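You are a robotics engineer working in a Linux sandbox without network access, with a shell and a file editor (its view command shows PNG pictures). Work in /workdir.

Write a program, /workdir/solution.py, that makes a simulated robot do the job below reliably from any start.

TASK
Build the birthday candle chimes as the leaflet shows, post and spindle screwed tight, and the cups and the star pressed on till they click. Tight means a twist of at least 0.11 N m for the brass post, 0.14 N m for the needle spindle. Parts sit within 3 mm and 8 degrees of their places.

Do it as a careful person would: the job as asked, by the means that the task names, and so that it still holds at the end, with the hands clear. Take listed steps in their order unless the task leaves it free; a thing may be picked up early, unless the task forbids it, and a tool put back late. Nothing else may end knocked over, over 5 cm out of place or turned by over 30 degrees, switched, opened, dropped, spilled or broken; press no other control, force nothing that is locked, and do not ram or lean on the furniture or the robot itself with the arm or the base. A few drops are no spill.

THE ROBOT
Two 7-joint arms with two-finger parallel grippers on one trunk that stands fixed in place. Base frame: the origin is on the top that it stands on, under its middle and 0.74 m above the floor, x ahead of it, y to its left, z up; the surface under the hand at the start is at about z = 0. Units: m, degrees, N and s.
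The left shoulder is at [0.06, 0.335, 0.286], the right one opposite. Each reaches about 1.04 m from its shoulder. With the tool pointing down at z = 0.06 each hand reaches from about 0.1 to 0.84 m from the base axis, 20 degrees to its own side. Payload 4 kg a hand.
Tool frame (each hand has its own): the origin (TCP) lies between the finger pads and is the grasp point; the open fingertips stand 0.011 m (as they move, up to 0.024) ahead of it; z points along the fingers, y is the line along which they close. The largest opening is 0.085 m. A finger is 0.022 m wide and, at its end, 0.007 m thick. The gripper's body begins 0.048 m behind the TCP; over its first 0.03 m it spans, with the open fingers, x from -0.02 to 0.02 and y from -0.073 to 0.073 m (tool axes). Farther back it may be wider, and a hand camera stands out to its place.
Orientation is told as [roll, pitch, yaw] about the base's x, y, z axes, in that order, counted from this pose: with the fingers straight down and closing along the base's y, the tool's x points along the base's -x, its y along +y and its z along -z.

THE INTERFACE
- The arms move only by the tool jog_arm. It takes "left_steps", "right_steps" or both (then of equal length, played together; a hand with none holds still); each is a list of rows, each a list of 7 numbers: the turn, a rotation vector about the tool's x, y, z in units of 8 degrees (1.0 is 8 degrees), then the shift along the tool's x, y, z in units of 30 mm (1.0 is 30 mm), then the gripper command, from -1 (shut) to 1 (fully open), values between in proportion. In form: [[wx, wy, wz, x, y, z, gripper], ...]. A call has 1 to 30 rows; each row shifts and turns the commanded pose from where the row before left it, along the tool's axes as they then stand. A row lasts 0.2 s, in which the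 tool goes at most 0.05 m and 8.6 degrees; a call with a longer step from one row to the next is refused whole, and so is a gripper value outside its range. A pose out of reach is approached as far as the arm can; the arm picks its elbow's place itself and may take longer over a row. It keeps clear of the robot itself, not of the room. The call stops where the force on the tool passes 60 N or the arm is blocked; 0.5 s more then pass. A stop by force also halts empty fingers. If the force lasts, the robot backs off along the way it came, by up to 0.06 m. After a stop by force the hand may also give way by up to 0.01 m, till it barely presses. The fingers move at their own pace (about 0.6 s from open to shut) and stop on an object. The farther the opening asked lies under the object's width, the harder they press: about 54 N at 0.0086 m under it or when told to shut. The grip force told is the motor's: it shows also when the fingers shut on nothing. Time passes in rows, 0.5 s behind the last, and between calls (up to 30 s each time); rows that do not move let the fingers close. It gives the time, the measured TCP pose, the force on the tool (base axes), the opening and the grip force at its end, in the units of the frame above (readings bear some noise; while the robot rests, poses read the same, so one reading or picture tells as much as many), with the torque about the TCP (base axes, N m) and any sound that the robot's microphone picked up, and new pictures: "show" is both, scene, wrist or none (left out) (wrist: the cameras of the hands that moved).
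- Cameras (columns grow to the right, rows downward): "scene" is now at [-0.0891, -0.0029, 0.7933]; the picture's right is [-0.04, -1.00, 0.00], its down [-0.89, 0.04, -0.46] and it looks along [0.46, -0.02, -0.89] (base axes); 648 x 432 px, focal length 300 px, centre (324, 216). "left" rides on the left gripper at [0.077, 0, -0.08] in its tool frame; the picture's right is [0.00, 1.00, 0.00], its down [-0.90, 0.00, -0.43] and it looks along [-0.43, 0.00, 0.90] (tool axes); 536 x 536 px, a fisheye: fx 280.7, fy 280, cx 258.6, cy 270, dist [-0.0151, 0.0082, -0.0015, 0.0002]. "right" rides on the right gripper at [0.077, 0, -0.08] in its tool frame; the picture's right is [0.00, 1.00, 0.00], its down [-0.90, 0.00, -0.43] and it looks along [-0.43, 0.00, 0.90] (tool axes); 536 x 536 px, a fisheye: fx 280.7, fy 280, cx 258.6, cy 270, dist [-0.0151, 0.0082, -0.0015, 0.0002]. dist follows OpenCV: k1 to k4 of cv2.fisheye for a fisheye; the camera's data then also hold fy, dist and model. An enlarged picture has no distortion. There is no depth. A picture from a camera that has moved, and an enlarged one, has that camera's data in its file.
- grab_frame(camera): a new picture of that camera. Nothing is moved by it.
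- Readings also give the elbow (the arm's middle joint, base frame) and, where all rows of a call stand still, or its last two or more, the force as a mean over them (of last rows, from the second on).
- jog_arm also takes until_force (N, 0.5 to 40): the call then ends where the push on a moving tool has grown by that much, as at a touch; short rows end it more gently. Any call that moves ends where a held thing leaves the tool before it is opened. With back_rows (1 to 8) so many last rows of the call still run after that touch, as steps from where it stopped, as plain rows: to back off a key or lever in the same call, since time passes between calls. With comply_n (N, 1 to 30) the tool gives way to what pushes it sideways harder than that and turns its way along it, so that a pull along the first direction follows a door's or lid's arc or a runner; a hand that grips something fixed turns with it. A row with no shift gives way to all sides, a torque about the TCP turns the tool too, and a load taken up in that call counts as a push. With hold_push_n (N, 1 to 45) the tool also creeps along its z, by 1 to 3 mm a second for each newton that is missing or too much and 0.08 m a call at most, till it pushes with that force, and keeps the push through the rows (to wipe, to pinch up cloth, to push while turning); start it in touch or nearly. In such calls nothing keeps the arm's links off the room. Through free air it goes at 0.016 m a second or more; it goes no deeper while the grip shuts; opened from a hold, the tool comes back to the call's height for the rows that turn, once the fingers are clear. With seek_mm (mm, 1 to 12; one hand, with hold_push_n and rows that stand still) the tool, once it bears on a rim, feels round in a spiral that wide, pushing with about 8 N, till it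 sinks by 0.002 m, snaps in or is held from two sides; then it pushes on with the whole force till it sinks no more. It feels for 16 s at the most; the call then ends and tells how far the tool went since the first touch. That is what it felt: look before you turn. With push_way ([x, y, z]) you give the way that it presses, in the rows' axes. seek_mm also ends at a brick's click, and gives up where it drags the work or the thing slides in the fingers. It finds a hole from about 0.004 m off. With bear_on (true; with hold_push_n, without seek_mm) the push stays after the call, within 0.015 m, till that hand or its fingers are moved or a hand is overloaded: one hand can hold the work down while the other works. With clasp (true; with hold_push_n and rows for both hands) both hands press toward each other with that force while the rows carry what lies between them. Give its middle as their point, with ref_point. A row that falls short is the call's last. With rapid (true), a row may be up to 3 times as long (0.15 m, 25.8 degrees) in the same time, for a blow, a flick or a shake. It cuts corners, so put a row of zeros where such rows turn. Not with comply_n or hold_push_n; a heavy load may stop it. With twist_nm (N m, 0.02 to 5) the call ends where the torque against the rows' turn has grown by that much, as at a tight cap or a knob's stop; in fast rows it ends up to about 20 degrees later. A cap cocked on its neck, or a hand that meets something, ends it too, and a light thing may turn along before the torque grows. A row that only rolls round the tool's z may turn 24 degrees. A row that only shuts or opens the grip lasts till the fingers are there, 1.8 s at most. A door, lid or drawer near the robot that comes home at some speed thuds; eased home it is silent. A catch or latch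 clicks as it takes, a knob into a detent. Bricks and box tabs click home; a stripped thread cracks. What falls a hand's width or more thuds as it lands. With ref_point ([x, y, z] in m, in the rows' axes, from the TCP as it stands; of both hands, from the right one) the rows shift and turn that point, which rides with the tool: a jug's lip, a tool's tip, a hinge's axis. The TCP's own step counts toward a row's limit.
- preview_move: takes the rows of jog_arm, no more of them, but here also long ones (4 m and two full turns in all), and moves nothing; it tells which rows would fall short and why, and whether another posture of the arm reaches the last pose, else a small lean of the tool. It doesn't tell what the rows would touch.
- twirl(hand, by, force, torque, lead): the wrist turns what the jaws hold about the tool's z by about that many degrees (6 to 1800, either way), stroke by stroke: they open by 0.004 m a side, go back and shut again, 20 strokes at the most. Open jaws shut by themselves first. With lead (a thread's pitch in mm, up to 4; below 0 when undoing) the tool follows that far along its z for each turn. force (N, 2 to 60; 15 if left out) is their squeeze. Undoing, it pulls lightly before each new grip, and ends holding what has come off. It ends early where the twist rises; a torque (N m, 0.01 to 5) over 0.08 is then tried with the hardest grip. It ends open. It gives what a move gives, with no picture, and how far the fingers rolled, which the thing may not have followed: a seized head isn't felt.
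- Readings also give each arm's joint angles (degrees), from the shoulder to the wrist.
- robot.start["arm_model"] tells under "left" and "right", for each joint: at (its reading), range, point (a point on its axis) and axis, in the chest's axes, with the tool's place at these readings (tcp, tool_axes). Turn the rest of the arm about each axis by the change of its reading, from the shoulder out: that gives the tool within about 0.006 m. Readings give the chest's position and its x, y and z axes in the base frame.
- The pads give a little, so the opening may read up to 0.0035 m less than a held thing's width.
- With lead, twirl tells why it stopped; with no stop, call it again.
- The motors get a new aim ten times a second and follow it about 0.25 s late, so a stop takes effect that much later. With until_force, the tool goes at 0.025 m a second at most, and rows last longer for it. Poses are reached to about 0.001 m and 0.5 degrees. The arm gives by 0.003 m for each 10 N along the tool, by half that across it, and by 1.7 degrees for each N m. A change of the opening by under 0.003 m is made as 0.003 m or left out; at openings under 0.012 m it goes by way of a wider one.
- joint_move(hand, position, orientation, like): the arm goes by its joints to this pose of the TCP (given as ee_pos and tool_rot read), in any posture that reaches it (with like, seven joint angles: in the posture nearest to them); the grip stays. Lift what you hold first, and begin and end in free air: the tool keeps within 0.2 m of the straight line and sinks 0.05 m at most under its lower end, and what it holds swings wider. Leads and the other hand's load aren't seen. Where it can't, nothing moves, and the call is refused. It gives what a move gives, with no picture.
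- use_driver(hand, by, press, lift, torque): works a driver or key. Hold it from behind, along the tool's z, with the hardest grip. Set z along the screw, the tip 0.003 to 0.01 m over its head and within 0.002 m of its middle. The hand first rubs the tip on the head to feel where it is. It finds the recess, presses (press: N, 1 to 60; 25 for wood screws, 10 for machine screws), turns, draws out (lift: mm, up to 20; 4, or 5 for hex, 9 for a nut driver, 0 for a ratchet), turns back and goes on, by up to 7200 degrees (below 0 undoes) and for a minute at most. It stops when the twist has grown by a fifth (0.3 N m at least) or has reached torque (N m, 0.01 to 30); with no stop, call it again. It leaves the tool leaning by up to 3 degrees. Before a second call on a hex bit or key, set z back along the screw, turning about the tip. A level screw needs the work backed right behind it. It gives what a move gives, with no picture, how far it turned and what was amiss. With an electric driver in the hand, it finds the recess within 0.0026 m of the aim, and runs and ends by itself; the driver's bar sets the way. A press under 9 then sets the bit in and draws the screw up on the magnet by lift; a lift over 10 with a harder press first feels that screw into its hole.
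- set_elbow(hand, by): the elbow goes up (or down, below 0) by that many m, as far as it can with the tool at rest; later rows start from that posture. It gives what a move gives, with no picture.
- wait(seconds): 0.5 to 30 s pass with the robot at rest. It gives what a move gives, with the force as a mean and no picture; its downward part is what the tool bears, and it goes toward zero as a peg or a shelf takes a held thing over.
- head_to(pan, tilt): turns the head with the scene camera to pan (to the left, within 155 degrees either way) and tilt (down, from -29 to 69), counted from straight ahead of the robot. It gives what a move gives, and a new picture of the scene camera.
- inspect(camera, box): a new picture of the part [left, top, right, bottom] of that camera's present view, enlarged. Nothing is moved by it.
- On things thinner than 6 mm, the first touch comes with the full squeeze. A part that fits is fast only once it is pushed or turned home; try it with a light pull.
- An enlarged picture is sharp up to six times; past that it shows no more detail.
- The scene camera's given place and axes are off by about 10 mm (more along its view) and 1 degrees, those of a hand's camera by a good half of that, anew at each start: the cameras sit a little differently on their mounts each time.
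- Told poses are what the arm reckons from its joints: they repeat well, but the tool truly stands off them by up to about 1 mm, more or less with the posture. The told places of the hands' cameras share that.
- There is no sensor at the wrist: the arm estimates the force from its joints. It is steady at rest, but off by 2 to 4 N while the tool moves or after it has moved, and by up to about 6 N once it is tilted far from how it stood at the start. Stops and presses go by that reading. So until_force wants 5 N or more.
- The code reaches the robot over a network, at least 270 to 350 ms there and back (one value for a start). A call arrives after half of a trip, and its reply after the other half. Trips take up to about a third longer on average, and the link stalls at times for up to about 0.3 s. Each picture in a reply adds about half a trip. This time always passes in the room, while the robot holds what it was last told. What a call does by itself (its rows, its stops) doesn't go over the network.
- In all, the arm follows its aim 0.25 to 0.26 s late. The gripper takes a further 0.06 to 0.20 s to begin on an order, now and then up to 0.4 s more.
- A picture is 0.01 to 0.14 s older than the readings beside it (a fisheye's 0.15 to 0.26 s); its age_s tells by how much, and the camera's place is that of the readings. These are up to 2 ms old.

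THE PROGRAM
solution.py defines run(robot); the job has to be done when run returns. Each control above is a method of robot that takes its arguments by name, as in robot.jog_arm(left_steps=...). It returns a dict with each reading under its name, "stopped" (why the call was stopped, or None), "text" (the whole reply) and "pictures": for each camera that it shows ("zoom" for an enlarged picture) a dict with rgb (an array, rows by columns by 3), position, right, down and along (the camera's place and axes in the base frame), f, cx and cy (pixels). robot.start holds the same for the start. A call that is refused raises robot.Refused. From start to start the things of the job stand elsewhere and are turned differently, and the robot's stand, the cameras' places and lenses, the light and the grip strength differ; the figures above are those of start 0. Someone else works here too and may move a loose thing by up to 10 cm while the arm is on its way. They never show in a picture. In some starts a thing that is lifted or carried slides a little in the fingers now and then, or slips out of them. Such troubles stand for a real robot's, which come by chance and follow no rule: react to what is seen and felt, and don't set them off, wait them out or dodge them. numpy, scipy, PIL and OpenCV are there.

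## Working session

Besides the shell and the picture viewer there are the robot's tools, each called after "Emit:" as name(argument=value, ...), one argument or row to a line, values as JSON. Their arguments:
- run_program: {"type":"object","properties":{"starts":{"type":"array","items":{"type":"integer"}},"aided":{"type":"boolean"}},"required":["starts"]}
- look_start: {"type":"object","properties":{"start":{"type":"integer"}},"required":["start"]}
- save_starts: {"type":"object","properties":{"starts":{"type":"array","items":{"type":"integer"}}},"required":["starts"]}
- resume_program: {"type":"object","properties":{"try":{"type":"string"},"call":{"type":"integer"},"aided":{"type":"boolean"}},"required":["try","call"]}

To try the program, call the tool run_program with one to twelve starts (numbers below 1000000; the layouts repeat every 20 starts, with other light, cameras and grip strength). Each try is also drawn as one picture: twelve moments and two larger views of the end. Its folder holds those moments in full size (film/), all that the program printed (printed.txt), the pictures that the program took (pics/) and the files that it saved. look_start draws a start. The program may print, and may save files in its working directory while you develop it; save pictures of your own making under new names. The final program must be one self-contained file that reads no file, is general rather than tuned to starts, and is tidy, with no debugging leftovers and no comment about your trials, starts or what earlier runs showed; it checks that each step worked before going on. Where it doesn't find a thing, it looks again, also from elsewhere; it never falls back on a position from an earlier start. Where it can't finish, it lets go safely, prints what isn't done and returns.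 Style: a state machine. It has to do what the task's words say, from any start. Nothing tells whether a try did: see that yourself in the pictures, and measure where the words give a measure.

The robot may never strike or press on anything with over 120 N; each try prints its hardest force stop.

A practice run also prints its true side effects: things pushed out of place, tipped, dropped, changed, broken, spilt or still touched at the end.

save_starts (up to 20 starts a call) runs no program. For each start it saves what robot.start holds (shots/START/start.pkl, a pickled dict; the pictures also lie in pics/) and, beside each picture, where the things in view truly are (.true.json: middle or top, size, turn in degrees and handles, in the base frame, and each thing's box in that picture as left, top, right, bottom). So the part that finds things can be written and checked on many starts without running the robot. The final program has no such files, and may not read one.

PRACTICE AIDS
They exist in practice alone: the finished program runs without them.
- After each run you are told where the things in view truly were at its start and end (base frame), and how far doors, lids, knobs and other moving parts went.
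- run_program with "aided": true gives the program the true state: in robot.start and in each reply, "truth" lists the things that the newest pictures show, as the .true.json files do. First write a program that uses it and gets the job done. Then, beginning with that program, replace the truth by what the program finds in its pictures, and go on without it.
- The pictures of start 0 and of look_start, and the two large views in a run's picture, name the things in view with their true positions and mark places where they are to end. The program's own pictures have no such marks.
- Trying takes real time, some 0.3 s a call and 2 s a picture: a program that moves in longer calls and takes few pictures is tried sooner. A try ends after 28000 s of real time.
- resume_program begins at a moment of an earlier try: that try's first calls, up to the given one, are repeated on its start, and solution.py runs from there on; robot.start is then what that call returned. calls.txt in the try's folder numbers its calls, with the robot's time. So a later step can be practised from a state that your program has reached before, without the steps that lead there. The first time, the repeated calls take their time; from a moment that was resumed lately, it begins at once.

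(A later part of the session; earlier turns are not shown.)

```bash
cd /workdir; cat dev/src/f_search* dev/src/g_hand*
```

```text
def tints_of(rgb):
    """For each of the parts' colours, how well each pixel has it, from 0 to 1."""
    red, green, blue = np.log(cv2.GaussianBlur(rgb, (0, 0), 0.8).astype(np.float32) + 2).transpose(2, 0, 1)
    green, blue, lit = green - red, blue - green, red > 3
    yellow = green - blue / 2.2
    wood = np.median(yellow[lit & (blue < -0.4)]) if (lit & (blue < -0.4)).any() else 0
    margins = [(yellow - wood - 0.08) / 0.08, np.minimum(-0.66 - green, green - blue + 0.1) / 0.12,
               np.minimum(-0.72 - green, blue - green) / 0.12, np.minimum((blue + 0.45) / 0.3, (0.08 - blue) / 0.1),
               (blue - 0.02) / 0.08]
    return np.clip(0.5 + np.array(margins), 0, 1) * lit


def edge_maps(view):
    """For each of eight directions, how clear an edge lies at or beside each pixel, from 0 to 1."""
    maps = []
    for nx, ny in ring(1, np.arange(8) * 22.5).astype(np.float32):
        strength = edge_strength(view.gradient(1.0), nx, ny)
        step = np.array([round(ny), round(nx)])
        crest = (strength >= np.roll(strength, step, (0, 1))) & (strength >= np.roll(strength, -step, (0, 1)))
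        clear = crest * strength ** 2 / (strength ** 2 + 1)
        maps.append(np.maximum(cv2.dilate(clear, np.ones((3, 3))), 0.5 * cv2.dilate(clear, np.ones((5, 5)))))
    return np.array(maps)


def resting(kind, turn, level):
    """The pose of a part so turned, with its middle over the origin and its lowest point at the level."""
    middle = turn @ kind.shape.middle
    return frame([-middle[0], -middle[1], level - (kind.shape.points @ turn[2]).min()], turn)


@functools.cache
def template(shape, way):
    """Sixty of the edge points that are seen from afar along this way, and their directions."""
    way = unit(np.array(way))
    points, ways = shape.edges(shape.middle + 0.35 * way, shape.radius / 20)
    length = np.cumsum(norm(np.cross(ways, way), axis=1))
    chosen = np.searchsorted(length, (np.arange(60) + 0.5) / 60 * length[-1])
    return points[chosen], ways[chosen]


def match(kind, pose, view, maps, tile):
    """Slides a resting part over a straight-down view's edge maps. Yields the scores and poses at the peaks."""
    margin = (maps.shape[1] - view.size[1]) // 2
    windows = np.lib.stride_tricks.sliding_window_view(maps, (tile, tile), (1, 2))
    height = np.median(apply(pose, kind.shape.points)[:, 2])

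    def placed(pixel):
        return frame(view.on_level(np.array([pixel]), height)[0] * [1, 1, 0]) @ pose

    for corner in itertools.product(*(range(0, size, tile) for size in view.size)):
        centred = placed(np.add(corner, tile // 2))
        way = unit((view.eye - apply(centred, kind.shape.middle)) @ pose[:3, :3])
        points, ways = template(kind.shape, tuple(np.round(7 * way)))
        pixels, ahead = view.project(apply(centred, [points, points + MM * ways]))
        directions = np.round(heading((ahead - pixels).T) / 22.5 + 4).astype(int) % 8
        columns, rows = np.clip(pixels + 0.5 + margin - tile // 2, 0, np.array(windows.shape[2:0:-1]) - 1).astype(int).T
        scores = windows[directions, rows, columns].sum(0, dtype=np.uint16)
        least = 0.35 * 255 * len(points)
        if scores.max() > least:
            peaks = (scores > least) & (scores == cv2.dilate(scores, np.ones((9, 9))))
            for row, column in np.argwhere(peaks):
                yield scores[row, column] / 255 / len(points), placed(np.add(corner, (column, row)))


class Sight:
    """The pictures taken from one place, of the table about a spot."""

    def __init__(self, views, spot, span):
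        self.views = views
        self.overhead = functools.cache(lambda pixel: from_above(views, spot[:2] - span, spot[:2] + span, pixel))
        self.edges = functools.cache(lambda pixel: edge_maps(self.overhead(pixel)))
        self.tints = functools.cache(lambda pixel: tints_of(self.overhead(pixel).rgb))

    def cards(self, pixel):
        """The outlines, in pixels, of the leaflets that stand behind the work."""
        view = self.overhead(pixel)
        white = np.uint8(self.tints(pixel)[WHITE] > 0.95)
        white[max(0, int(view.project([0.42, 0, 0])[1])):] = 0
        for step, size in (cv2.MORPH_CLOSE, 0.006), (cv2.MORPH_OPEN, 0.018):
            white = cv2.morphologyEx(white, step, np.ones([int(size / pixel) | 1] * 2))
        outlines = cv2.findContours(white, cv2.RETR_EXTERNAL, cv2.CHAIN_APPROX_SIMPLE)[0]
        return [cv2.convexHull(outline)[:, 0] for outline in outlines if cv2.contourArea(outline) * pixel ** 2 > 0.001]

    def card_points(self):
        """Points on the leaflets, which lean back from their lower edges."""
        feet = [self.overhead(0.00125).on_level(outline, 0) for outline in self.cards(0.00125)]
        feet = np.vstack([np.zeros((0, 3)), *(along_lines(foot, np.roll(foot, 1, 0), 0.015)[0] for foot in feet)])
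        return (feet + np.arange(0, 0.26, 0.015)[:, None, None] * [0.6, 0, 1]).reshape(-1, 3)

    def candidates(self, kind, rests, known):
        """Scores and rough poses of what looks like the kind and is none of the known things."""
        pixel = 0.00125 if kind.shape.radius < 0.06 else 0.0025
        view = self.overhead(pixel)
        tint = cv2.dilate(self.tints(pixel)[list(kind.tints)].max(0), np.ones((5, 5)))
        taken = np.zeros(tint.shape, np.uint8)
        cv2.fillPoly(taken, self.cards(pixel), 1)
        for thing in known:
            points = thing.points
            points = points[view.frames(points) & (points[:, 2] > (0.024 if thing.kind in SLABS else -1))]
            taken[tuple(view.project(points).round().astype(int).T[::-1])] = 1
        taken = cv2.dilate(taken, np.ones((5, 5)))
        maps = np.pad(np.uint8(self.edges(pixel) * (55 + 200 * tint) * (1 - 0.8 * taken)), ((0, 0), (150, 150), (150, 150)))
        for rest in rests:
            period = 360 if any(rest) else kind.period
            sway = kind.shape.radius * (1 if kind.period else np.sin(np.radians(rest[1])))
            for yaw in np.linspace(0, period, int(np.radians(period) * sway / (3.5 * pixel)) + 1, endpoint=False):
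                pose = resting(kind, rot("xyz", [*rest, yaw]), 0.006)
                heights = apply(pose, kind.shape.points)[:, 2]
                tile = int(np.clip(1.5 * (view.eye[2] - heights.mean()) / heights.std(), 20, 112))
                yield from match(kind, pose, view, maps, tile)


def discover(kind, count, rests, sights, known):
    """Up to so many things of the kind in the sights, apart from the known ones, each with its views."""
    rough = [(score, pose, sight) for sight in sights for score, pose in sight.candidates(kind, rests, known)]
    rough.sort(key=lambda candidate: -candidate[0])
    spots, fits = [], []
    for score, pose, sight in rough:
        if score < 0.6 * rough[0][0]:
            break
        marks = apply(pose, [kind.shape.middle, kind.shape.middle + 0.02 * Z])
        tried = next((spot for spot in spots if norm(spot[0][1][0] - marks[0]) < 0.02), [])
        if not tried and len(spots) < count + 3:
            spots.append(tried)
        elif len(tried) in (0, 3) or any(s is sight and norm(marks - m, axis=1).max() < 0.007 for s, m in tried):
            continue
        tried.append((sight, marks))
        views = [view for view in sight.views if view.frames(marks).any()] or sight.views
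        found = fit(kind.shape, pose, known_to([5, 5, 10], [12, 12, 8], lever=marks[0] - pose[:3, 3]), views)
        fits.append((score + found.score, Thing(kind, found.pose), views))
    things = []
    for score, thing, views in sorted(fits, key=lambda found: -found[0]):
        if score > 1.1 and all(norm(thing.middle[:2] - other.middle[:2]) > 0.02 for other, _ in things):
            things.append((thing, views))
    return things[:count]


def nearest_rest(kind, pose):
    """The pose tipped about the part's middle into the nearest way in which it can lie flat."""
    spins = rot("z", np.arange(0, 360, kind.period or 2)[:, None])
    ups = (rot("xy", kind.rests)[:, 2] @ spins).reshape(-1, 3) @ pose[:3, :3].T
    middle = frame(kind.shape.middle)
    return tipped(pose @ middle, ups[ups[:, 2].argmax()], Z) @ inv(middle)


def grounded(kind, pose, eye, level):
    """The pose moved along the line of sight till the part touches the level, and the lever to where it does."""
    for _ in range(3):
        points = apply(pose, kind.shape.points)
        heights = points[:, 2] - level(points)
        lever = points[heights.argmin()] - pose[:3, 3]
        way = apply(pose, kind.shape.middle) - eye
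        pose = frame(-way / way[2] * heights.min()) @ pose
    return pose, lever


def locate(kind, guess, views, others):
    """Fits a loose part. One picture tells its distance badly, so the ways in which it may rest are tried."""
    def refined(start, level, shift, turn):
        pose, lever = grounded(kind, start, views[-1].eye, level)
        return fit(kind.shape, pose, known_to(shift, turn, lever=lever), views, others, 2 * MM)

    top = functools.partial(ground, others)
    free = fit(kind.shape, guess, known_to([4, 4, 6], 8, lever=guess[:3, :3] @ kind.shape.middle), views, others)
    sunk = grounded(kind, free.pose, views[-1].eye, top)[0][2, 3] > free.pose[2, 3] + 3 * MM
    options = [(0, refined(free.pose, top, [2, 2, 0.5], 3)), (-0.3 if sunk else -0.16, free)]
    flat = nearest_rest(kind, free.pose)
    if apart(flat, free.pose)[1] < 35:
        options.append((0.06, refined(flat, top, [2, 2, 0.1], [0.3, 0.3, 4])))
        if kind.holder and angle(flat[:3, 2], Z) < 1:
            options.append((0.1, refined(flat, lambda _: kind.holder * MM, [2, 2, 0.1], [0.5, 0.5, 4])))
    return max(options, key=lambda option: option[0] + option[1].score)[1]


def holders(kind, parts, sights, others):
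    """The board under the bracket or the rack under the candles, which lie one way round or the other."""
    if kind is BRACKET and parts:
        holder, spot, way = BOARD, parts[0].pose[:3, 3], parts[0].pose[:3, 0]
    elif kind is CANDLE and len(parts) > 1:
        a, b = max(itertools.combinations([part.middle for part in parts], 2), key=lambda pair: norm(pair[0] - pair[1]))
        holder, spot, way = RACK, (a + b) / 2, b - a
    else:
        return []
    views = [view for sight in sights for view in sight.views]
    guesses = [frame(spot * [1, 1, 0], rot("z", heading(way) + turn)) for turn in (0, 180)]
    prior = known_to([4, 4, 0.1], [0.05, 0.05, 2])
    fits = [fit(holder.shape, guess, prior, views, others, 8 * MM) for guess in guesses]
    return [Thing(holder, max(fits, key=lambda found: found.score).pose)]


# The hands

ROOM = 9  # how many mm wider than a part the fingers open
NEAR = 35  # how many mm short of a part the hand stops for a last look
LIFT = 0.03  # how far a part is lifted straight up before it is carried


class Trouble(Exception):
    """Something did not go as planned."""


class Cramped(Trouble):
    """An arm has no room to go on."""


def fingertip(opening):
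    """How many mm the fingertips stand ahead of the TCP."""
    return np.interp(opening, [21, 38, 60, 85], [23.5, 22.7, 19.1, 10.9])


class Hand:
    """Boxes in the tool's frame that hold the hand between two openings, its load and all that is behind them.

    A box is given by its least and greatest x, its least and greatest y to either side, and its front.
    """

    def __init__(self, closed, opened, load=None):
        inner, outer, tip = closed / 2, opened / 2, fingertip(closed)
        boxes = [(-11, 11, inner, outer + 7.5, tip), (-7.5, 7.5, inner, outer + 14, tip - 6.5),
                 (-14, 14, inner, outer + 32, tip - 38), (-22, 22, -77, 77, -46),
                 (-58, 102, -20, 20, -78), (-42, 42, -42, 42, -95), (-47, 82, -52, 52, -126)]
        self.boxes = np.array(boxes, np.float32) * MM
        if load is not None:
            (left, _, _), (right, side, front) = load.min(0), np.maximum(load, load * [1, -1, 1]).max(0)
            self.boxes = np.vstack([self.boxes, np.float32([left, right, -side, side, front])])
        self.corners = np.array([(x, side * y, box[4]) for box in self.boxes
                                 for x in box[:2] for y in box[2:4] for side in (1, -1)])

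    def corners_at(self, tools):
        return self.corners @ np.swapaxes(tools[..., :3, :3], -1, -2) + tools[..., None, :3, 3]

    def gaps(self, tools, points):
        """For each pose of the tool, how far the nearest of the points lies outside the boxes."""
        gaps, points = [], np.float32(points.T)
        for some in np.array_split(np.float32(tools), len(tools) // 20 + 1):
            x, y, z = np.moveaxis(np.swapaxes(some[:, :3, :3], 1, 2) @ (points - some[:, :3, 3:]), 1, 0)
            y = np.abs(y)
            outside = (functools.reduce(np.maximum, (x0 - x, x - x1, y0 - y, y - y1, z - front))
                       for x0, x1, y0, y1, front in self.boxes)
            gaps.append(np.maximum(functools.reduce(np.minimum, outside), -0.41 - z).min(1, initial=1))
        return np.concatenate(gaps)

    def way_up(self, tool, obstacles):
        """The pose, or one behind it, from which the hand rises best clear of things, and the gap that it keeps."""
        backs = np.array([tool @ at(0, 0, -distance) for distance in range(0, 101 if tool[2, 2] > -0.998 else 1, 20)])
        columns = np.array([[raised(pose, height) for height in np.arange(0, 0.2, 0.02)] for pose in backs])
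        gaps = self.gaps(columns.reshape(-1, 4, 4), obstacles).reshape(len(backs), -1)
        gaps = np.minimum(gaps.min(1), np.minimum.accumulate(gaps[:, 0] - min(gaps[0, 0] - 0.008, 0)))
        best = np.minimum(gaps, 0.008).argmax()
        return backs[best], gaps[best]

    def hides(self, points, eye):
        hidden = np.zeros(len(points), bool)
        for (x0, x1, y0, y1, front), side in itertools.product(self.boxes[:4], (1, -1)):
            near, far, _ = through_box(points, eye, np.array([x0 - MM, side * (y0 - MM / 2), -0.08]),
                                       np.array([x1 + MM, side * (y1 + MM), front + MM]))
            hidden |= far > near
        return hidden


def crowding(margin):
    """No cost from a margin of 1 upward, and an endless one where there is no margin."""
    return np.where(margin > 0, 2 * (1 - np.minimum(margin, 1)) ** 2, np.inf)


def lean_and_yaw(tool):
    lean = swing(-Z, tool[:3, 2])
    return lean, heading(Rotation.from_rotvec(-lean).apply(-tool[:3, 0]))


def stepped(start, end, shift, turn):
    """Poses on the straight way to the end, at most so many mm and degrees apart."""
    twist, (far, round_) = between(start, end), apart(start, end)
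    count = max(1, math.ceil(far / shift), math.ceil(round_ / turn))
    return [nudge(start, twist * k / count) for k in range(1, count + 1)]


class Arm:
    UPPER, FORE, HAND = 0.421, 0.3145, 0.3095
    CRUISE = 0.125

    def __init__(self, robot, side):
        self.robot, self.side, self.sign = robot, side, 1 if side == "left" else -1
        self.shoulder = np.array([0.06, 0.335 * self.sign, 0.286])
        self.home = frame([0.24, 0.71 * self.sign, 0.36]) @ turned("z", 180) @ DOWN
        self.opening, self.load, self.held = 85, None, None
        self.snapped = self.cramped = self.calibrated = False
        self.note(robot.start)
        self.lens = robot.start["pictures"][side]
        axes = Rotation.from_matrix(np.transpose([self.lens[axis] for axis in ("right", "down", "along")]))
        self.camera = inv(self.pose) @ frame(self.lens["position"], axes.as_matrix())

    def note(self, reply):
        """Takes in a reply's readings."""
        def reading(name):
            return np.array(reply[f"{self.side}_{name}"], float)

        self.pose = frame(reading("ee_pos"), rot("xyz", reading("tool_rot"))) @ DOWN
        self.width, self.squeeze = reading("width") / MM, reading("finger_force")
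        self.force, self.torque = reading("contact_force"), reading("ft_torque")
        self.swivel, self.roll = self.sign * reading("joint angles")[[2, 6]]
        self.snapped |= bool(re.search(r"heard:.*(snap|click)", reply.get("text", "")))
        if self.load:
            self.load.pose = self.pose @ self.held
            if self.squeeze < 4 or self.width < self.opening + 0.5:
                lost, self.load = self.load, None
                raise Trouble(f"the {lost.kind.name} has left the fingers")

    def close_on(self, grip):
        self.open_to(grip.width - grip.squeeze)
        if self.squeeze < 5 or abs(self.width - grip.width) > 3:
            raise Trouble(f"the fingers closed to {self.width:.0f} mm instead of {grip.width:.0f} mm")

    def take(self, part, grasp):
        """Counts the part as held. Closing has centred it between the fingers."""
        self.load, self.held = part, inv(grasp)
        self.held[[0, 2], 3] += (inv(self.pose) @ part.pose @ grasp)[[0, 2], 3]

    @property
    def hand(self):
        return Hand(self.width, self.width, apply(self.held, self.load.kind.shape.points) if self.load else None)

    # Moving

    def row(self, turn=(0, 0, 0), shift=(0, 0, 0), opening=None):
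        grip = (self.opening if opening is None else opening) / 42.5 - 1
        return [float(value) for value in (*np.divide(turn, 8), *np.divide(shift, 30), grip)]

    def rows(self, path, shift, turn):
        poses = [self.pose]
        for end in path:
            poses += stepped(poses[-1], end, shift, turn)
        twists = (between(HERE, inv(a) @ b) for a, b in zip(poses, poses[1:]))
        return [self.row(np.degrees(twist[3:]), twist[:3] / MM) for twist in twists]

    def jog(self, rows, **options):
        """Plays the rows. Tells why they were stopped, if they were."""
        for first in range(0, len(rows), 30):
            reply = self.robot.jog_arm(**{f"{self.side}_steps": rows[first:first + 30]}, **options)
            self.note(reply)
            if "out of reach" in reply["text"] or "leant on" in reply["text"]:
                self.cramped = True
                raise Cramped(f"the {self.side} arm has no room to go on")
            if reply["stopped"]:
                return reply["stopped"]
        return None

    def move(self, *path, pace=46):
        stopped = self.jog(self.rows(path, pace, 8.3))
        if not stopped and max(apart(self.pose, path[-1])) > 3:
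            stopped = self.jog(self.rows(path[-1:], pace, 8.3))
        if stopped or max(apart(self.pose, path[-1])) > 5:
            raise Trouble(f"the {self.side} hand did not get there: {stopped or 'it fell short'}")

    def settle(self, goal):
        """Goes to a goal close by, and once more if it misses by much."""
        self.move(goal, pace=8)
        if norm(between(self.pose, goal)[:2]) > 0.35 * MM:
            self.move(goal)

    def feel(self, *path, pace=1.5, force=6):
        """Goes along the path till the tool touches something. Tells whether it did."""
        return bool(self.jog(self.rows(path, pace, 2), until_force=force))

    def rolls(self, degrees):
        count = math.ceil(abs(degrees) / 23.9)
        return [self.row(turn=(0, 0, degrees / count)) for _ in range(count)]

    def lift(self, height):
        self.jog(self.rows([raised(self.pose, height)], 8, 8))

    def wheel_about(self, axis, degrees):
        """Turns the tool clockwise about an upright axis through the point, from wherever it stands."""
        self.jog(self.rows([frame(axis) @ turned("z", -degrees) @ frame(-axis) @ self.pose], 30, 8))

    def push(self, force, **options):
        """Presses straight down."""
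        self.jog([self.row()] * 5, hold_push_n=force, push_way=(-self.pose[2, :3]).tolist(), **options)

    def ease(self, force):
        """Rises till the tool presses down with little more than that force."""
        for _ in range(3):
            if self.force[2] > force + 5:
                self.lift(0.25 * MM * (self.force[2] - force))

    def open_to(self, opening):
        if opening != self.opening:
            self.opening = min(opening, 85)
            self.jog([self.row()])

    def let_go(self, opening):
        self.load = None
        self.open_to(opening)

    def back_off(self):
        self.move(self.pose @ at(0, 0, -NEAR), pace=12)

    def twist_about(self, axis):
        """The torque on the resting tool about an upright axis through the point."""
        return (self.torque + np.cross(self.pose[:3, 3] - axis, self.force))[2]

    # Finding the way

    def wrist(self, tools):
        return tools[..., :3, 3] - self.HAND * tools[..., :3, 2] - self.shoulder

    def wrist_angles(self, tools):
        """How far the wrist is bent and rolled when the elbow is up."""
        wrist = self.wrist(tools)
        reach, way = norm(wrist, axis=-1, keepdims=True), unit(wrist)
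        along = (self.UPPER ** 2 - self.FORE ** 2 + reach ** 2) / (2 * reach)
        forearm = wrist - along * way - unit(Z - way * way[..., 2:]) * np.sqrt(np.maximum(self.UPPER ** 2 - along ** 2, 0))
        hinge = np.cross(tools[..., :3, 2], forearm)
        return angle(forearm, tools[..., :3, 2]), heading([(hinge * tools[..., :3, k]).sum(-1) for k in (1, 0)])

    def strain(self, tools):
        """How awkward each pose of the tool is for the arm; endless where it is out of reach."""
        wrist, (bend, roll) = self.wrist(tools), self.wrist_angles(tools)
        reach, out = norm(wrist, axis=-1), wrist[..., 0] + 1j * self.sign * wrist[..., 1]
        to_other_shoulder = abs(out * np.clip((-0.67j / out).real, 0, 1) + 0.67j)
        margins = [(reach - 0.25) / 0.06, (0.73 - reach) / 0.07, (112 - bend) / 25, bend / 30, (165 - abs(roll)) / 45,
                   (abs(out) - 0.04) / 0.12, (out.real + np.maximum(out.imag - 0.1, 0)) / 0.15,
                   (to_other_shoulder - 0.11) / 0.09]
        return crowding(np.array(margins)).sum(0)

    def effort(self, tools):
        """The strain of working at each pose, which includes coming down to it."""
        above = tools.copy()
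        above[..., 2, 3] = np.maximum(tools[..., 2, 3] + 0.06, 0.17)
        return (self.strain(tools) + self.strain(above)) / 2

    def arc(self, start, end, turn, via_upright):
        """Poses at cruising height or over it that carry the wrist round the shoulder, while the tool turns so far."""
        (lean, yaw), (last_lean, _) = lean_and_yaw(start), lean_and_yaw(end)
        first, last = (complex(*self.wrist(pose)[:2]) for pose in (start, end))
        poses = []
        for share in np.linspace(0, 1, 11):
            weights = np.clip(np.array([1 - share, share]) * (1 + via_upright) - via_upright, 0, 1)
            leaning = Rotation.from_rotvec(weights @ [lean, last_lean]).as_matrix()
            pose = frame(turn=leaning @ rot("z", yaw + share * turn)) @ DOWN
            wrist = first * (last / first) ** share
            pose[:3, 3] = self.shoulder + [wrist.real, wrist.imag, 0] + self.HAND * pose[:3, 2]
            pose[2, 3] = start[2, 3] + share * (end[2, 3] - start[2, 3])
            poses.append(raised(pose, max(0, self.CRUISE - self.hand.corners_at(pose)[:, 2].min())))
        return np.array(poses)

    def best_arc(self, start, end):
        """The arc that strains the arm least and keeps the wrist's roll in range."""
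        def cost(option):
            poses, turn, via_upright = option
            rolls = np.unwrap(self.wrist_angles(np.concatenate([[self.pose], poses, [end]]))[1], period=360)
            beyond = np.abs(self.roll + rolls - rolls[0]).max() - 150
            return np.minimum(self.strain(poses), 6).mean() + max(beyond, 0) / 15 + abs(turn) / 900 + 0.5 * via_upright

        least = wrap(lean_and_yaw(end)[1] - lean_and_yaw(start)[1])
        ways = itertools.product((least, least + 360, least - 360), (False, True))
        return min(((self.arc(start, end, *way), *way) for way in ways), key=cost)[0]

    def ways(self, goal, obstacles):
        """Poses that lead up, over the things and down to the goal: first at one height, then as low as they can."""
        hand, tall = self.hand, obstacles[obstacles[:, 2] > 0.09]
        start, end = (hand.way_up(pose, obstacles)[0] for pose in (self.pose, goal))
        low = self.best_arc(start, end)
        for stretch in (low[k:k + 2] for k in range(len(low) - 1)):
            for height in np.arange(0.1, 0.44, 0.02):
                stretch[:, 2, 3] = np.maximum(stretch[:, 2, 3], height)
                if hand.gaps(np.array([stretch[0], *stepped(*stretch, 25, 12)]), tall).min() > 0.015:
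                    break
        level = [raised(pose, max(0, low[1:-1, 2, 3].max() - pose[2, 3])) for pose in low]
        for arc in level, low:
            path = [self.pose]
            for pose in start, *arc, end, goal:
                if max(apart(path[-1], pose)) > 12 or pose is goal:
                    path.append(pose)
            yield path[1:]

    def attempt(self, *path, pace=30):
        """Goes along the path as far as the arm has room. Tells whether that was all the way."""
        with contextlib.suppress(Cramped):
            return not self.jog(self.rows(path, pace, 8.3))
        return False

    def rise(self, height, obstacles):
        """Goes up clear of things. Where the arm has no room for that, it edges toward the middle of its reach."""
        for _ in range(5):
            clear = self.hand.way_up(self.pose, obstacles)[0]
            if self.attempt(clear, raised(clear, max(0, height - clear[2, 3]))):
                return
            aside = frame(0.04 * unit((0.42 * X - self.wrist(self.pose)) * [1, 1, 0])) @ self.pose
            if self.hand.gaps(aside[None], obstacles)[0] < 3 * MM or not self.attempt(aside):
                return

    def unwind(self, goal, obstacles):
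        """Brings the arm back into its elbow-up posture, high above the table and toward the goal."""
        self.rise(0.4, obstacles)
        if self.pose[2, 3] < 0.3:
            raise Trouble(f"the {self.side} hand cannot rise")
        way = float(np.clip(heading(self.wrist(goal)), -50, 50))
        place = [*(self.shoulder[:2] + ring(0.42, way)[0]).tolist(), 0.4]
        self.note(self.robot.joint_move(hand=self.side, position=place, orientation=[0, 0, wrap(180 + way)],
                                        like=[-self.sign * way, 15, 0, 75, 0, 90, 0]))
        self.cramped = False

    def route(self, goal, obstacles):
        """The way to the goal, if the arm can go it."""
        if self.cramped or abs(self.swivel) > 55 and not self.load:
            self.unwind(goal, obstacles)
        for path in self.ways(goal, obstacles):
            with contextlib.suppress(self.robot.Refused):
                preview = self.robot.preview_move(**{f"{self.side}_steps": self.rows(path, 1000, 90)})
                if "every row is in reach" in preview["text"]:
                    return path
        return None

    def travel(self, goals, obstacles):
        """Goes to the first of the goals that it can reach, and tells which that is."""
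        for _ in range(2):
            for number, goal in enumerate(goals):
                path = self.route(goal, obstacles)
                if path:
                    self.move(*path)
                    return number
            self.cramped = True
        raise Trouble(f"the {self.side} arm finds no way there")

    # Looking

    def vantage(self, spot, distance, slant, yaw, lean=0):
        """The tool's pose from which the camera sees the spot so far off and so many degrees toward the fingers."""
        seen = self.camera[:3, 3] + distance * rot("y", -slant) @ Z
        return frame(spot) @ turned("yz", [-lean, yaw]) @ DOWN @ frame(-seen)

    def look(self, spot, span):
        """An enlarged picture of what lies about the spot."""
        local = apply(inv(self.pose @ self.camera), spot)
        rays = (local[:2] + ring(span / 2 * math.sqrt(2), [45, 135, 225, 315])) / max(local[2], 0.02)
        pixels = unit(rays) * np.arctan(norm(rays, axis=1, keepdims=True)) * self.lens["f"] + (self.lens["cx"], self.lens["cy"])
        size = min(self.lens["rgb"].shape[:2])
        half = int(np.clip(np.abs(pixels - pixels.mean(0)).mean(), size / 12, size / 2))
        column, row = np.clip(pixels.mean(0), half, size - half).astype(int).tolist()
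        reply = self.robot.inspect(camera=self.side, box=[column - half, row - half, column + half, row + half])
        picture = reply["pictures"]["zoom"]
        return View(picture["rgb"], self.pose @ self.camera, picture["f"], (picture["cx"] - 0.5, picture["cy"] - 0.5),
                    [(Hand(self.width, self.width), self.pose)])
```

```bash
cd /workdir; cat dev/src/h_plan*
```

```text
# Planning grasps

Plan = namedtuple("Plan", "cost arm grip grasp place")
Plan.__doc__ = """How to pick a part up: the tool's pose in the part's frame, and at the seat if it can go there."""
TURNS = np.arange(0, 360, 15)
SLANTS = -60, -52, -45, -30, -15, 0, 15, 30, 45, 52, 60, 68, 75, 90


def grasp(grip, turn, slant, across, depth):
    """The tool's pose in a part's frame.

    The tool is turned about the part's axis and slanted from it. The middle of the gripped
    stretch lies so many mm across the pads and so deep between them.
    """
    return (at(0, 0, (grip.low + grip.high) / 2) @ turned("yz", [slant, turn]) @ DOWN
            @ at(-across, 0, depth - fingertip(grip.width)))


def from_the_top(grip, turn):
    return grasp(grip, turn, 0, 0, (grip.high - grip.low) / 2)


@functools.cache
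def grasps(kind, slants):
    """The tool's poses in the part's frame by turn and style, and what each costs for being a poor hold."""
    grip, points = kind.grip, kind.shape.points
    stretch = np.linspace(grip.low, grip.high, 20)[:, None] * MM * Z
    styles, costs = [], []
    for slant, across, depth in itertools.product(slants, (0, -4, 4, -7, 7, -9, 9), (-1, 0.5, 2, 3, 4.5, 6, 8, 12)):
        style = grasp(grip, 0, slant, across, depth)
        x, _, z = apply(inv(style), stretch).T / MM
        inset = np.minimum(11 - np.abs(x), fingertip(grip.width) - z)
        covered = np.clip(inset / 4, 0, 1).mean() * max(1, (grip.high - grip.low) / 16)
        if covered > 0.3:
            styles.append(style)
            costs.append(2 * max(0, 1 - covered) + (across / 12) ** 2 + 0.3 * (slant < 0))
    tools = np.array([turned("z", turn) for turn in TURNS])[:, None] @ styles
    hand, gaps = Hand(grip.width + 6, grip.width + ROOM), np.full(tools.shape[:2], -1.0)
    for row, turn in enumerate(TURNS):
        if turn in grip.turns:
            own = apply(turned("z", -turn), points)
            own[np.abs(own[:, 1]) < (grip.width / 2 + 0.3) * MM, 1] = 0
            gaps[row] = hand.gaps(np.array(styles), own) if kind.period or not row else gaps[0]
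    return tools, costs + crowding((gaps - 0.3 * MM) / (2 * MM))


class Surroundings:
    """What the hand has to keep clear of."""

    def __init__(self, things, cards):
        self.things = things
        points = np.vstack([np.zeros((0, 3)), *(thing.points for thing in things)])
        self.sides = np.array([points[:, 1].min(initial=0) - 0.02, points[:, 1].max(initial=0) + 0.02])
        self.wall = cards[:, 0].min(initial=0.55) + 0.2
        self.points = np.vstack([points[points[:, 2] > 2 * MM], cards])
        self.coarse = self.points[np.unique(np.round(self.points / 0.008), axis=0, return_index=True)[1]]

    def near(self, spot):
        """The points that a hand at the spot could meet: all close ones, and fewer of the tall far ones."""
        distances = norm(self.coarse - spot, axis=1)
        far = (distances > 0.05) & (distances < 0.45) & (self.coarse[:, 2] > max(0.026, spot[2] - 0.04))
        return np.vstack([self.points[norm(self.points - spot, axis=1) < 0.055], self.coarse[far]])

    def costs(self, arm, grip, tools, costs=0):
        """What it costs to have the hand on a part at each of the poses; endless where it cannot be.

        Nothing is known of the table beyond the kit's sides, so the hand keeps high there if it can.
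        """
        hand, lean = Hand(grip.width, grip.width + ROOM), angle(tools[..., :3, 2], -Z)
        corners = hand.corners_at(tools)
        beyond = np.maximum(self.sides[0] - corners[..., 1], corners[..., 1] - self.sides[1]) * (corners[..., 2] < 0.14)
        costs = (costs + arm.effort(tools) + np.where(lean < 80, (lean / 50) ** 2, np.inf)
                 + crowding((self.wall - 0.06 - (arm.wrist(tools) + arm.shoulder)[..., 0]) / 0.08)
                 + (beyond.max(-1).clip(0) / 0.05) ** 2 + ((0.08 - corners[..., 0].min(-1)).clip(0) / 0.05) ** 2)
        gaps = corners[..., 2].min(-1)
        hopeful = (gaps > 0) & np.isfinite(costs)
        if hopeful.any():
            spot = apply(tools[hopeful][costs[hopeful].argmin()], 0.015 * Z)
            heights = corners[hopeful][..., 2] - ground(self.things, corners[hopeful])
            gaps[hopeful] = np.minimum(heights.min(-1), hand.gaps(tools[hopeful], self.near(spot)))
        return costs + crowding(hopeful * (gaps - 0.7 * MM) / (3.5 * MM))

    def hemmed_in(self, grip, tool):
        """What it costs that there is little room to come down to the tool's pose, or to lift a part from it."""
        hand = Hand(grip.width, grip.width + ROOM)
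        gap = min(hand.way_up(pose, self.coarse)[1] for pose in (tool @ at(0, 0, -NEAR), raised(tool, LIFT)))
        return np.clip((0.006 - gap) / 0.003, 0, 6)


def alike(tools, tool):
    """Which of the poses are turned nearly as the one."""
    return (tools[..., :3, :3] * tool[:3, :3]).sum((-1, -2)) > 1 + 2 * math.cos(math.radians(25))


def best_apart(costs, tools, count):
    """The indices of up to so many cheap poses, no two of them turned nearly alike."""
    costs = costs.copy()
    for _ in range(count):
        best = np.unravel_index(costs.argmin(), costs.shape)
        if np.isfinite(costs[best]):
            yield best
            costs[alike(tools, tools[best])] = np.inf


def easiest(arm, tools, costs):
    """The few best of the tool's poses. Of two that cost the same, the one with less rolling comes first."""
    return [tools[best] for best in best_apart(costs + abs(arm.wrist_angles(tools)[1] - arm.roll) / 300, tools, 4)]


def spins(kind):
    """Which turns about its axis a part may have in its seat."""
    return TURNS % 90 == 0 if kind.period else TURNS >= 0


def levelled(part):
    """The part's pose. A turned part is taken to lie with its y axis level."""
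    axis = part.pose[:3, 2]
    return part.pose if part.kind.period else frame(part.pose[:3, 3], rot("yz", [angle(axis, Z), heading(axis)]))


def plans(arm, part, seat, around):
    """Grasps that suit both where the part lies and its seat, and some that only serve to lay it elsewhere."""
    grip, (tools, costs) = part.kind.grip, grasps(part.kind, SLANTS)
    picks, places = levelled(part) @ tools, raised(seat.pose, seat.step.loose * MM) @ tools
    picking = around.costs(arm, grip, picks, costs)
    placing = around.costs(arm, grip, places, np.where(np.isfinite(picking.min(0)), 0, np.inf))
    first, last = arm.wrist_angles(picks)[1], arm.wrist_angles(places)[1]
    both = picking[:, None] + placing + (abs(first - arm.roll)[:, None] + abs(last - first[:, None])) / 400
    turns = np.arange(len(TURNS))
    both[~spins(part.kind)[turns - turns[:, None]]] = np.inf
    for turn, style in best_apart(both.min(1), picks, 4):
        costs = both[turn, :, style]
        pick, place = picks[turn, style], places[costs.argmin(), style]
        cost = costs.min() + around.hemmed_in(grip, pick) + around.hemmed_in(grip, place)
        yield Plan(cost, arm, grip, inv(part.pose) @ pick, place)
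    for best in best_apart(picking, picks, 3):
        yield Plan(picking[best] + around.hemmed_in(grip, picks[best]), arm, grip, inv(part.pose) @ picks[best], None)


def pinch(tip, points):
    """The width and the tool's pose for fingertips there, and how poor the hold is. None if the pads would not hold."""
    x, y, z = apply(inv(tip), points).T / MM
    met, near = (abs(x) < 8) & (z < -1.5), (abs(x) < 13) & (z < 1)
    if not met.any() or not 10 < np.ptp(y[near]) < min(np.ptp(y[met]) + 1, 70):
        return None
    low, high = y[met].min(), y[met].max()
    first, second = (np.c_[x, z][met & (abs(y - side) < 0.8)].mean(0) for side in (low, high))
    skew = norm(first - second) / (high - low)
    tool = tip @ at(0, (low + high) / 2, -fingertip(high - low))
    poor = 1 + 4 * skew + ((first + second)[0] / 16) ** 2 + 3 * (np.ptp(y[near]) - (high - low))
    return (high - low, tool, poor) if skew < 0.25 else None


def pinches(arm, part, around):
    """Grasps wherever the pads meet a part from opposite sides. They serve to lay it elsewhere."""
    points, found = part.points, []
    for lean in 0, 25, -25, 40, -40:
        for turn in TURNS:
            foot = frame([*part.middle[:2], points[:, 2].min()]) @ turned("z", turn)
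            if np.isinf(arm.effort(foot @ turned("y", lean) @ DOWN @ at(0, 0, -28))):
                continue
            for across, height in itertools.product(range(-36, 37, 4), (2.5, 5, 9, 14.5, 17)):
                hold = pinch(foot @ at(across, 0, height + abs(lean) / 6) @ turned("y", lean) @ DOWN, points)
                if hold:
                    grip, tool = Grip(0, 0, hold[0], 4), hold[1]
                    cost = around.costs(arm, grip, tool[None], hold[2] + (across / 25) ** 2 + height % 12 / 10)[0]
                    found.append(Plan(cost, arm, grip, inv(part.pose) @ tool, None))
        if any(plan.cost < 4 for plan in found):
            break
    if found:
        for best, in best_apart(np.array([plan.cost for plan in found]), np.array([plan.grasp for plan in found]), 4):
            plan = found[best]
            yield plan._replace(cost=plan.cost + around.hemmed_in(plan.grip, part.pose @ plan.grasp))


def retakes(arms, lying, seat, around):
    """For a part that lies in the open: an arm, a pose of its tool on the part that suits the seat, and the cost."""
    grip, (tools, costs) = lying.kind.grip, grasps(lying.kind, SLANTS)
    picks = levelled(lying) @ tools
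    lowest = Hand(grip.width, grip.width + ROOM).corners_at(picks)[..., 2].min(-1)
    costs = costs + crowding((lowest - 0.7 * MM) / (3.5 * MM)) + (angle(picks[..., :3, 2], -Z) / 50) ** 2
    for arm in arms:
        placing = around.costs(arm, grip, seat.pose @ tools[spins(lying.kind)], np.where(costs.min(0) < 9, 0, np.inf))
        for best in best_apart(costs + placing.min(0), picks, 3):
            yield arm, picks[best], (costs + placing.min(0))[best]


def open_spots(radius, around):
    """Level spots among the kit with room for a part of that radius, and what each costs for being crowded."""
    spots = np.mgrid[0.18:0.46:0.03, around.sides[0] + 0.06:around.sides[1] - 0.06:0.03, :1].reshape(3, -1).T
    rims = ground(around.things, spots[:, None] + np.c_[ring(radius + 0.015, TURNS), 0 * TURNS])
    spots[:, 2] = rims[:, 0]
    spots = spots[(np.ptp(rims, axis=1) == 0) & (spots[:, 2] < 0.02)]
    low, tall = (np.array([norm((around.coarse - spot)[around.coarse[:, 2] > spot[2] + height, :2], axis=1).min(initial=1)
                           for spot in spots]) for height in (0.002, 0.12))
    return spots, crowding((low - radius) / 0.04) + 2 * crowding(tall / 0.14)


def lay_downs(arm, arms, turn, seat, around):
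    """Poses of the tool that put the held part, so turned, down where and so heading that it is easy to take up."""
    kind, hold = arm.load.kind, Grip(0, 0, arm.width, 0)
    spots, costs = open_spots(kind.shape.radius, around)
    places = np.array([frame(spot) for spot in spots]).reshape(-1, 1, 4, 4) @ [turned("z", yaw) for yaw in TURNS]
    tools = places @ resting(kind, turn, 0) @ inv(arm.held)
    lying = Thing(kind, resting(kind, nearest_rest(kind, frame(turn=turn))[:3, :3], 0))
    again = list(retakes(arms, lying, seat, around))
    rough = functools.reduce(np.minimum, (cost + other.effort(places @ pick) for other, pick, cost in again), 20)
    hopeful = np.argsort((rough + costs[:, None] + arm.effort(tools)).min(1))[:25]
    costs = [costs[k] + around.costs(arm, hold, raised(tools[k], 4 * MM))
             + functools.reduce(np.minimum, (around.costs(other, kind.grip, places[k] @ raised(pick, 5 * MM), cost)
                                             for other, pick, cost in again), 20) for k in hopeful]
    return easiest(arm, tools[hopeful], np.array(costs)) if costs else []
```

```bash
cd /workdir; sed -n 1,290p dev/src/i_job.py
```

```text
# The job

State = Enum("State", "CALIBRATE SURVEY CHOOSE FIND PLAN APPROACH PICK CARRY INSERT SET_DOWN CHECK "
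                      "PRESS SCREW TIGHTEN REVIEW INSPECT RECOVER FINISH DONE")

SEEN = 0.36  # the least score of a fit that shows a part to be there
SEARCH_ORDER = BRACKET, WHEEL, POST, CANDLE, BELL, CUP, SPINDLE, STAR
STANCES = (-95, 15, 0.27), (-30, -8, 0.27), (30, 0, 0.19), (95, 15, 0.27)  # yaw, lean and distance of a camera
RELAY = 5  # what it costs to lay a part elsewhere first
STROKE, ADVANCE = 270, 0.75 * MM  # how far the wrist rolls at a time, and how far either thread goes in that
YAWS = range(-90, 90, 15)  # by how much the base may have turned when it was pushed
TRIES = 12  # rounds without progress after which the job is given up


class Job:
    """The state machine. Each state is a method that does its work and names the next state."""

    def __init__(self, robot):
        self.robot = robot
        self.arms = Arm(robot, "left"), Arm(robot, "right")
        self.things, self.cards = [], np.zeros((0, 3))
        self.base = self.part = self.seat = self.chosen = self.lay = None
        self.views = []
        self.surveys = self.tries = self.progress = 0

    def run(self):
        state = State.CALIBRATE
        while state is not State.DONE:
            try:
                state = getattr(self, state.name.lower())()
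            except (Trouble, self.robot.Refused) as trouble:
                print(f"{state.name.lower()}: {trouble}")
                self.tries += 1
                state = State.RECOVER if self.tries < TRIES else State.FINISH

    # What is known

    def of_kind(self, kind):
        return [thing for thing in self.things if thing.kind is kind]

    def others(self, part):
        return [thing for thing in self.things if thing is not part and thing is not self.arm.load]

    def around(self, part=None):
        return Surroundings(self.others(part), self.cards)

    def assembly(self):
        return [self.base, *(thing for thing in self.things if thing.seat)]

    def shift_assembly(self, old, new):
        """Moves the base and all that is on it, as one of these things was seen to have moved."""
        for thing in self.assembly():
            thing.pose = new @ inv(old) @ thing.pose

    def correct(self, thing, pose):
        """Takes in where a thing of the assembly was seen: the base may have slid, and the thing may have turned."""
        self.shift_assembly(HERE, frame((apply(pose, thing.kind.shape.middle) - thing.middle) * [1, 1, 0]))
        if thing.kind.period:
            thing.pose = frame(thing.pose[:3, 3], rot("z", heading(pose[:, 0])))

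    def refit(self, thing, views, shift, tilt):
        """Fits a thing of the assembly. The wheel and the star are free to turn."""
        prior = known_to(shift, [tilt, tilt, 6 if thing.kind.period else 0.1], lever=thing.middle - thing.pose[:3, 3])
        others = [other for other in self.things if other is not thing]
        return max((fit(thing.kind.shape, thing.pose @ turned("z", yaw), prior, views, others)
                    for yaw in ((0, -15, 15) if thing.kind in (WHEEL, STAR) else (0,))), key=lambda found: found.score)

    def sits(self, part, view):
        found = self.refit(part, [view], 1.5, 3)
        off = apply(found.pose, part.kind.shape.middle) - part.middle
        return found.score > SEEN and norm(off) < 3 * MM and angle(found.pose[:3, 2], Z) < 8

    def in_place(self, step):
        return [part for part in self.of_kind(step.kind) if part.seat and (part.fast or not step.hold)]

    # Getting about

    def use(self, arm):
        """Changes to that arm, after parking the other."""
        if arm is not self.arm:
            self.go(self.arm.home)
            self.arm = arm

    def go(self, *goals):
        return self.arm.travel(goals, self.around().coarse)

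    def sight(self, y):
        """Looks over a stretch of the table from high above."""
        self.go(frame([0.283, y, 0.33]) @ turned("z", 180) @ DOWN)
        views = [self.arm.look([x, y + aside, 0], 0.28) for x in (0.2, 0.45) for aside in (-0.125, 0.125)]
        return Sight(views, np.array([0.33, y]), 0.27)

    def watch(self, thing, distance, lean, earlier=()):
        """Takes the camera to where it sees the thing well, and from another side than in the earlier views."""
        arm, spot = self.arm, thing.middle
        bodies = [(other.kind.shape, other.pose) for other in self.others(thing)]
        tools = np.array([arm.vantage(spot, distance + more, 0, yaw, lean) for more in (0, 0.06, 0.12) for yaw in TURNS])
        eyes, marks = (tools @ arm.camera)[:, :3, 3], thing.points[::len(thing.points) // 20]
        costs = (arm.strain(tools) + crowding((arm.hand.gaps(tools, self.around().coarse) - 0.015) / 0.02)
                 + 10 * (norm(eyes - spot, axis=1) - distance) + [4 * hidden(marks, eye, bodies).mean() for eye in eyes])
        for view in earlier:
            costs += crowding(0.01 + angle(eyes - spot, view.eye - spot) / 60)
        self.go(*easiest(arm, tools, costs))

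    def close_up(self, thing):
        return self.arm.look(thing.middle, max(0.07, 2.5 * thing.kind.shape.radius))

    def bases(self):
        """Looks for the base over the middle of the table, then to either side. Yields its poses and views."""
        for y in 0, 0.2, -0.2:
            for base, views in discover(BASE, 1, BASE.rests, [self.sight(y)], []):
                yield frame(base.pose[:3, 3] * [1, 1, 0], rot("z", heading(base.pose[:, 0]))), views
        raise Trouble("the base is not to be seen")

    def find_base(self):
        for pose, views in self.bases():
            self.shift_assembly(HERE, frame((pose - self.base.pose)[:3, 3]))
            if self.follow_base(views, 12, YAWS):
                return

    def follow_base(self, views, shift, yaws=(0,)):
        """Finds the base with all that is on it, up to so many mm from where it is expected. Tells if it is there."""
        shape, prior = joined(self.assembly()), known_to([shift, shift, 0.01], [0.01, 0.01, 4])
        load = [self.arm.load] if self.arm.load else []
        fits = [fit(shape, self.base.pose @ turned("z", yaw), prior, views, load, shift * MM) for yaw in yaws]
        best = max(fits, key=lambda found: found.score - apart(found.pose, self.base.pose)[1] / 2000)
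        if best.score > SEEN:
            self.shift_assembly(self.base.pose, best.pose)
        return best.score > SEEN

    def confirm(self, part, views):
        """Makes sure that the part sits in its place. If the views do not show that, it looks from other sides."""
        closer = []
        while not any(self.sits(part, view) for view in closer[-1:] or views):
            if len(closer) == 3:
                self.part, part.pose, part.seat = part, self.refit(part, closer, 6, 15).pose, None
                raise Trouble(f"the {part.kind.name} does not sit in its place")
            self.watch(part, 0.2, 35, closer)
            self.follow_base([self.arm.look(self.base.middle, 0.22)], 8)
            closer.append(self.close_up(part))

    def take_hold(self, grip, options):
        """Puts the open hand round the seated part. The options give poses in the part's frame and their costs for an arm."""
        part = self.part
        offers = [(arm, *options(arm)) for arm in self.arms]
        arm, tools, costs = min(offers, key=lambda offer: offer[2].min() + (offer[0] is not self.arm))
        self.use(arm)
        goals = easiest(arm, part.pose @ tools, costs)
        arm.open_to(grip.width + ROOM + 6 * (grip.width < 10))
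        grasp = inv(part.pose) @ goals[self.go(*(goal @ at(0, 0, -NEAR) for goal in goals))]
        found = self.refit(part, [self.close_up(part)], [2, 2, 0.7], 1)
        if found.score < SEEN - 0.1:
            raise Trouble(f"the {part.kind.name} is not where it was")
        self.correct(part, found.pose)
        self.reach_in(part.pose @ grasp)
        return grasp

    def from_above(self, arm):
        hold = self.part.seat.step.hold
        tools = np.array([from_the_top(hold, turn) for turn in hold.turns])
        return tools, self.around(self.part).costs(arm, hold, self.part.pose @ tools)

    def reach_in(self, tool):
        """Goes the last stretch to a part, gently."""
        arm = self.arm
        if arm.feel(tool @ at(0, 0, -0.7 * NEAR), tool, pace=2.5, force=8):
            if apart(arm.pose, tool)[0] > 3.5:
                raise Trouble("the fingers met something on their way")
            arm.move(raised(arm.pose, 0.7 * MM))

    def release(self):
        self.arm.let_go(self.arm.width + ROOM)
        self.arm.back_off()

    # States that look

    def calibrate(self):
        """Learns from pictures of the base how each hand's camera sits."""
        self.use(self.arms[1])
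        self.base = Thing(BASE, next(self.bases())[0])
        self.things = [self.base]
        for arm in reversed(self.arms):
            if not arm.calibrated:
                self.use(arm)
                spot, views = self.base.middle, []
                for yaw, lean, distance in STANCES:
                    yaw += heading(arm.shoulder - spot)
                    self.go(*(arm.vantage(spot, distance + 0.02 + more, 15, yaw, lean) for more in (0, 0.05, 0.1)))
                    views.append(arm.look(spot, 0.21))
                error, pose, scores = calibration(views, self.base.pose)
                if min(scores) < SEEN:
                    raise Trouble("the pictures of the base do not agree")
                arm.camera, arm.calibrated, self.base.pose = arm.camera @ error, True, pose
        return State.SURVEY

    def survey(self):
        """Looks over the whole table for the parts that are not known, each time from other places."""
        shift = (0, 0.1, -0.1)[self.surveys % 3]
        sights = []
        for y in (0.16, 0.48, -0.48, -0.16)[::self.arm.sign]:
            self.use(self.arms[y < 0])
            sights.append(self.sight(y + shift))
        self.cards = np.vstack([sight.card_points() for sight in sights])
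        for kind in SEARCH_ORDER:
            missing = kind.count - len(self.of_kind(kind))
            rests = tuple({*kind.usual, *kind.rests}) if self.surveys else kind.usual
            for part, views in discover(kind, missing, rests, sights, self.things) if missing else []:
                part.pose = locate(kind, part.pose, views, self.things).pose
                self.things.append(part)
            if not self.surveys:
                self.things += holders(kind, self.of_kind(kind), sights, self.things)
        self.surveys += 1
        return State.CHOOSE

    def find(self):
        """Looks down on the part and its neighbours, for they may have been moved."""
        part, kind = self.part, self.part.kind
        self.watch(part, 0.26, 0)
        wide = self.arm.look(part.middle, 0.32)
        for other in self.others(part):
            if other.kind.grip and not other.seat and norm((other.middle - part.middle)[:2]) < 0.13:
                found = locate(other.kind, other.pose, [wide], [t for t in self.others(other) if t is not part])
                other.pose = found.pose if found.score > SEEN else other.pose
        sights, others, fits = [Sight([wide], part.middle, 0.17)], self.others(part), []
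        for rests in kind.usual, kind.rests:
            guesses = [part, *(thing for thing, _ in discover(kind, 1, rests, sights, others))]
            fits += [(locate(kind, guess.pose, [view], others), view) for guess in guesses for view in [self.close_up(guess)]]
            found, view = max(fits, key=lambda option: option[0].score)
            if found.score > SEEN + 0.1:
                break
        if found.score < SEEN:
            self.things.remove(part)
            raise Trouble(f"no {kind.name} lies where one was expected")
        part.pose, self.views = found.pose, [view]
        return State.PLAN

    def check(self):
        self.confirm(self.part, [self.close_up(self.part)])
        return State.CHOOSE

    def review(self):
        """Looks where the base stands, after anything that may have moved it."""
        self.watch(self.base, 0.3, 0)
        if not self.follow_base([self.arm.look(self.base.middle, 0.26)], 8, YAWS):
            self.find_base()
        return State.CHOOSE

    def inspect(self):
        """Looks the finished chimes over from three sides."""
        views = []
        for _ in range(3):
            self.watch(self.of_kind(SPINDLE)[0], 0.3, 45, views)
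            views.append(self.arm.look(self.base.middle + 0.1 * Z, 0.28))
        self.follow_base(views, 4)
        for part in self.assembly()[1:]:
            if not part.fast:
                self.confirm(part, views)
        return State.FINISH

    # States that decide

    def choose(self):
        """Takes up the first of the leaflet's steps that is not done."""
        progress = sum(bool(thing.seat) + thing.fast for thing in self.things)
        self.tries = 0 if progress > self.progress else self.tries + 1
        self.progress, self.chosen = max(progress, self.progress), None
        if self.tries >= TRIES:
            return State.FINISH
        for step in STEPS:
            for part in self.of_kind(step.kind):
                if part.seat and step.hold and not part.fast:
                    self.part = part
                    return State.SCREW if step.twist else State.PRESS
            seats = [Seat(step, carrier, n) for carrier in self.of_kind(step.carrier) for n in range(len(step.places))]
            seats = [seat for seat in seats if seat not in [thing.seat for thing in self.things]]
            loose = [part for part in self.of_kind(step.kind) if not part.seat]
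            if seats and not loose:
                return State.SURVEY
            if seats:
                spans = {(arm, part): max(norm((t.middle - arm.shoulder)[:2]) for t in (part, self.base)) + len(part.failures)
                         for arm in self.arms for part in loose}
                arm, self.part = min(spans, key=lambda pair: spans[pair] + 0.08 * (pair[0] is not self.arm))
                self.seat = max(seats, key=lambda seat: norm(seat.pose[:3, 3] - arm.shoulder))
                self.use(arm)
                return State.FIND
        return State.INSPECT
```

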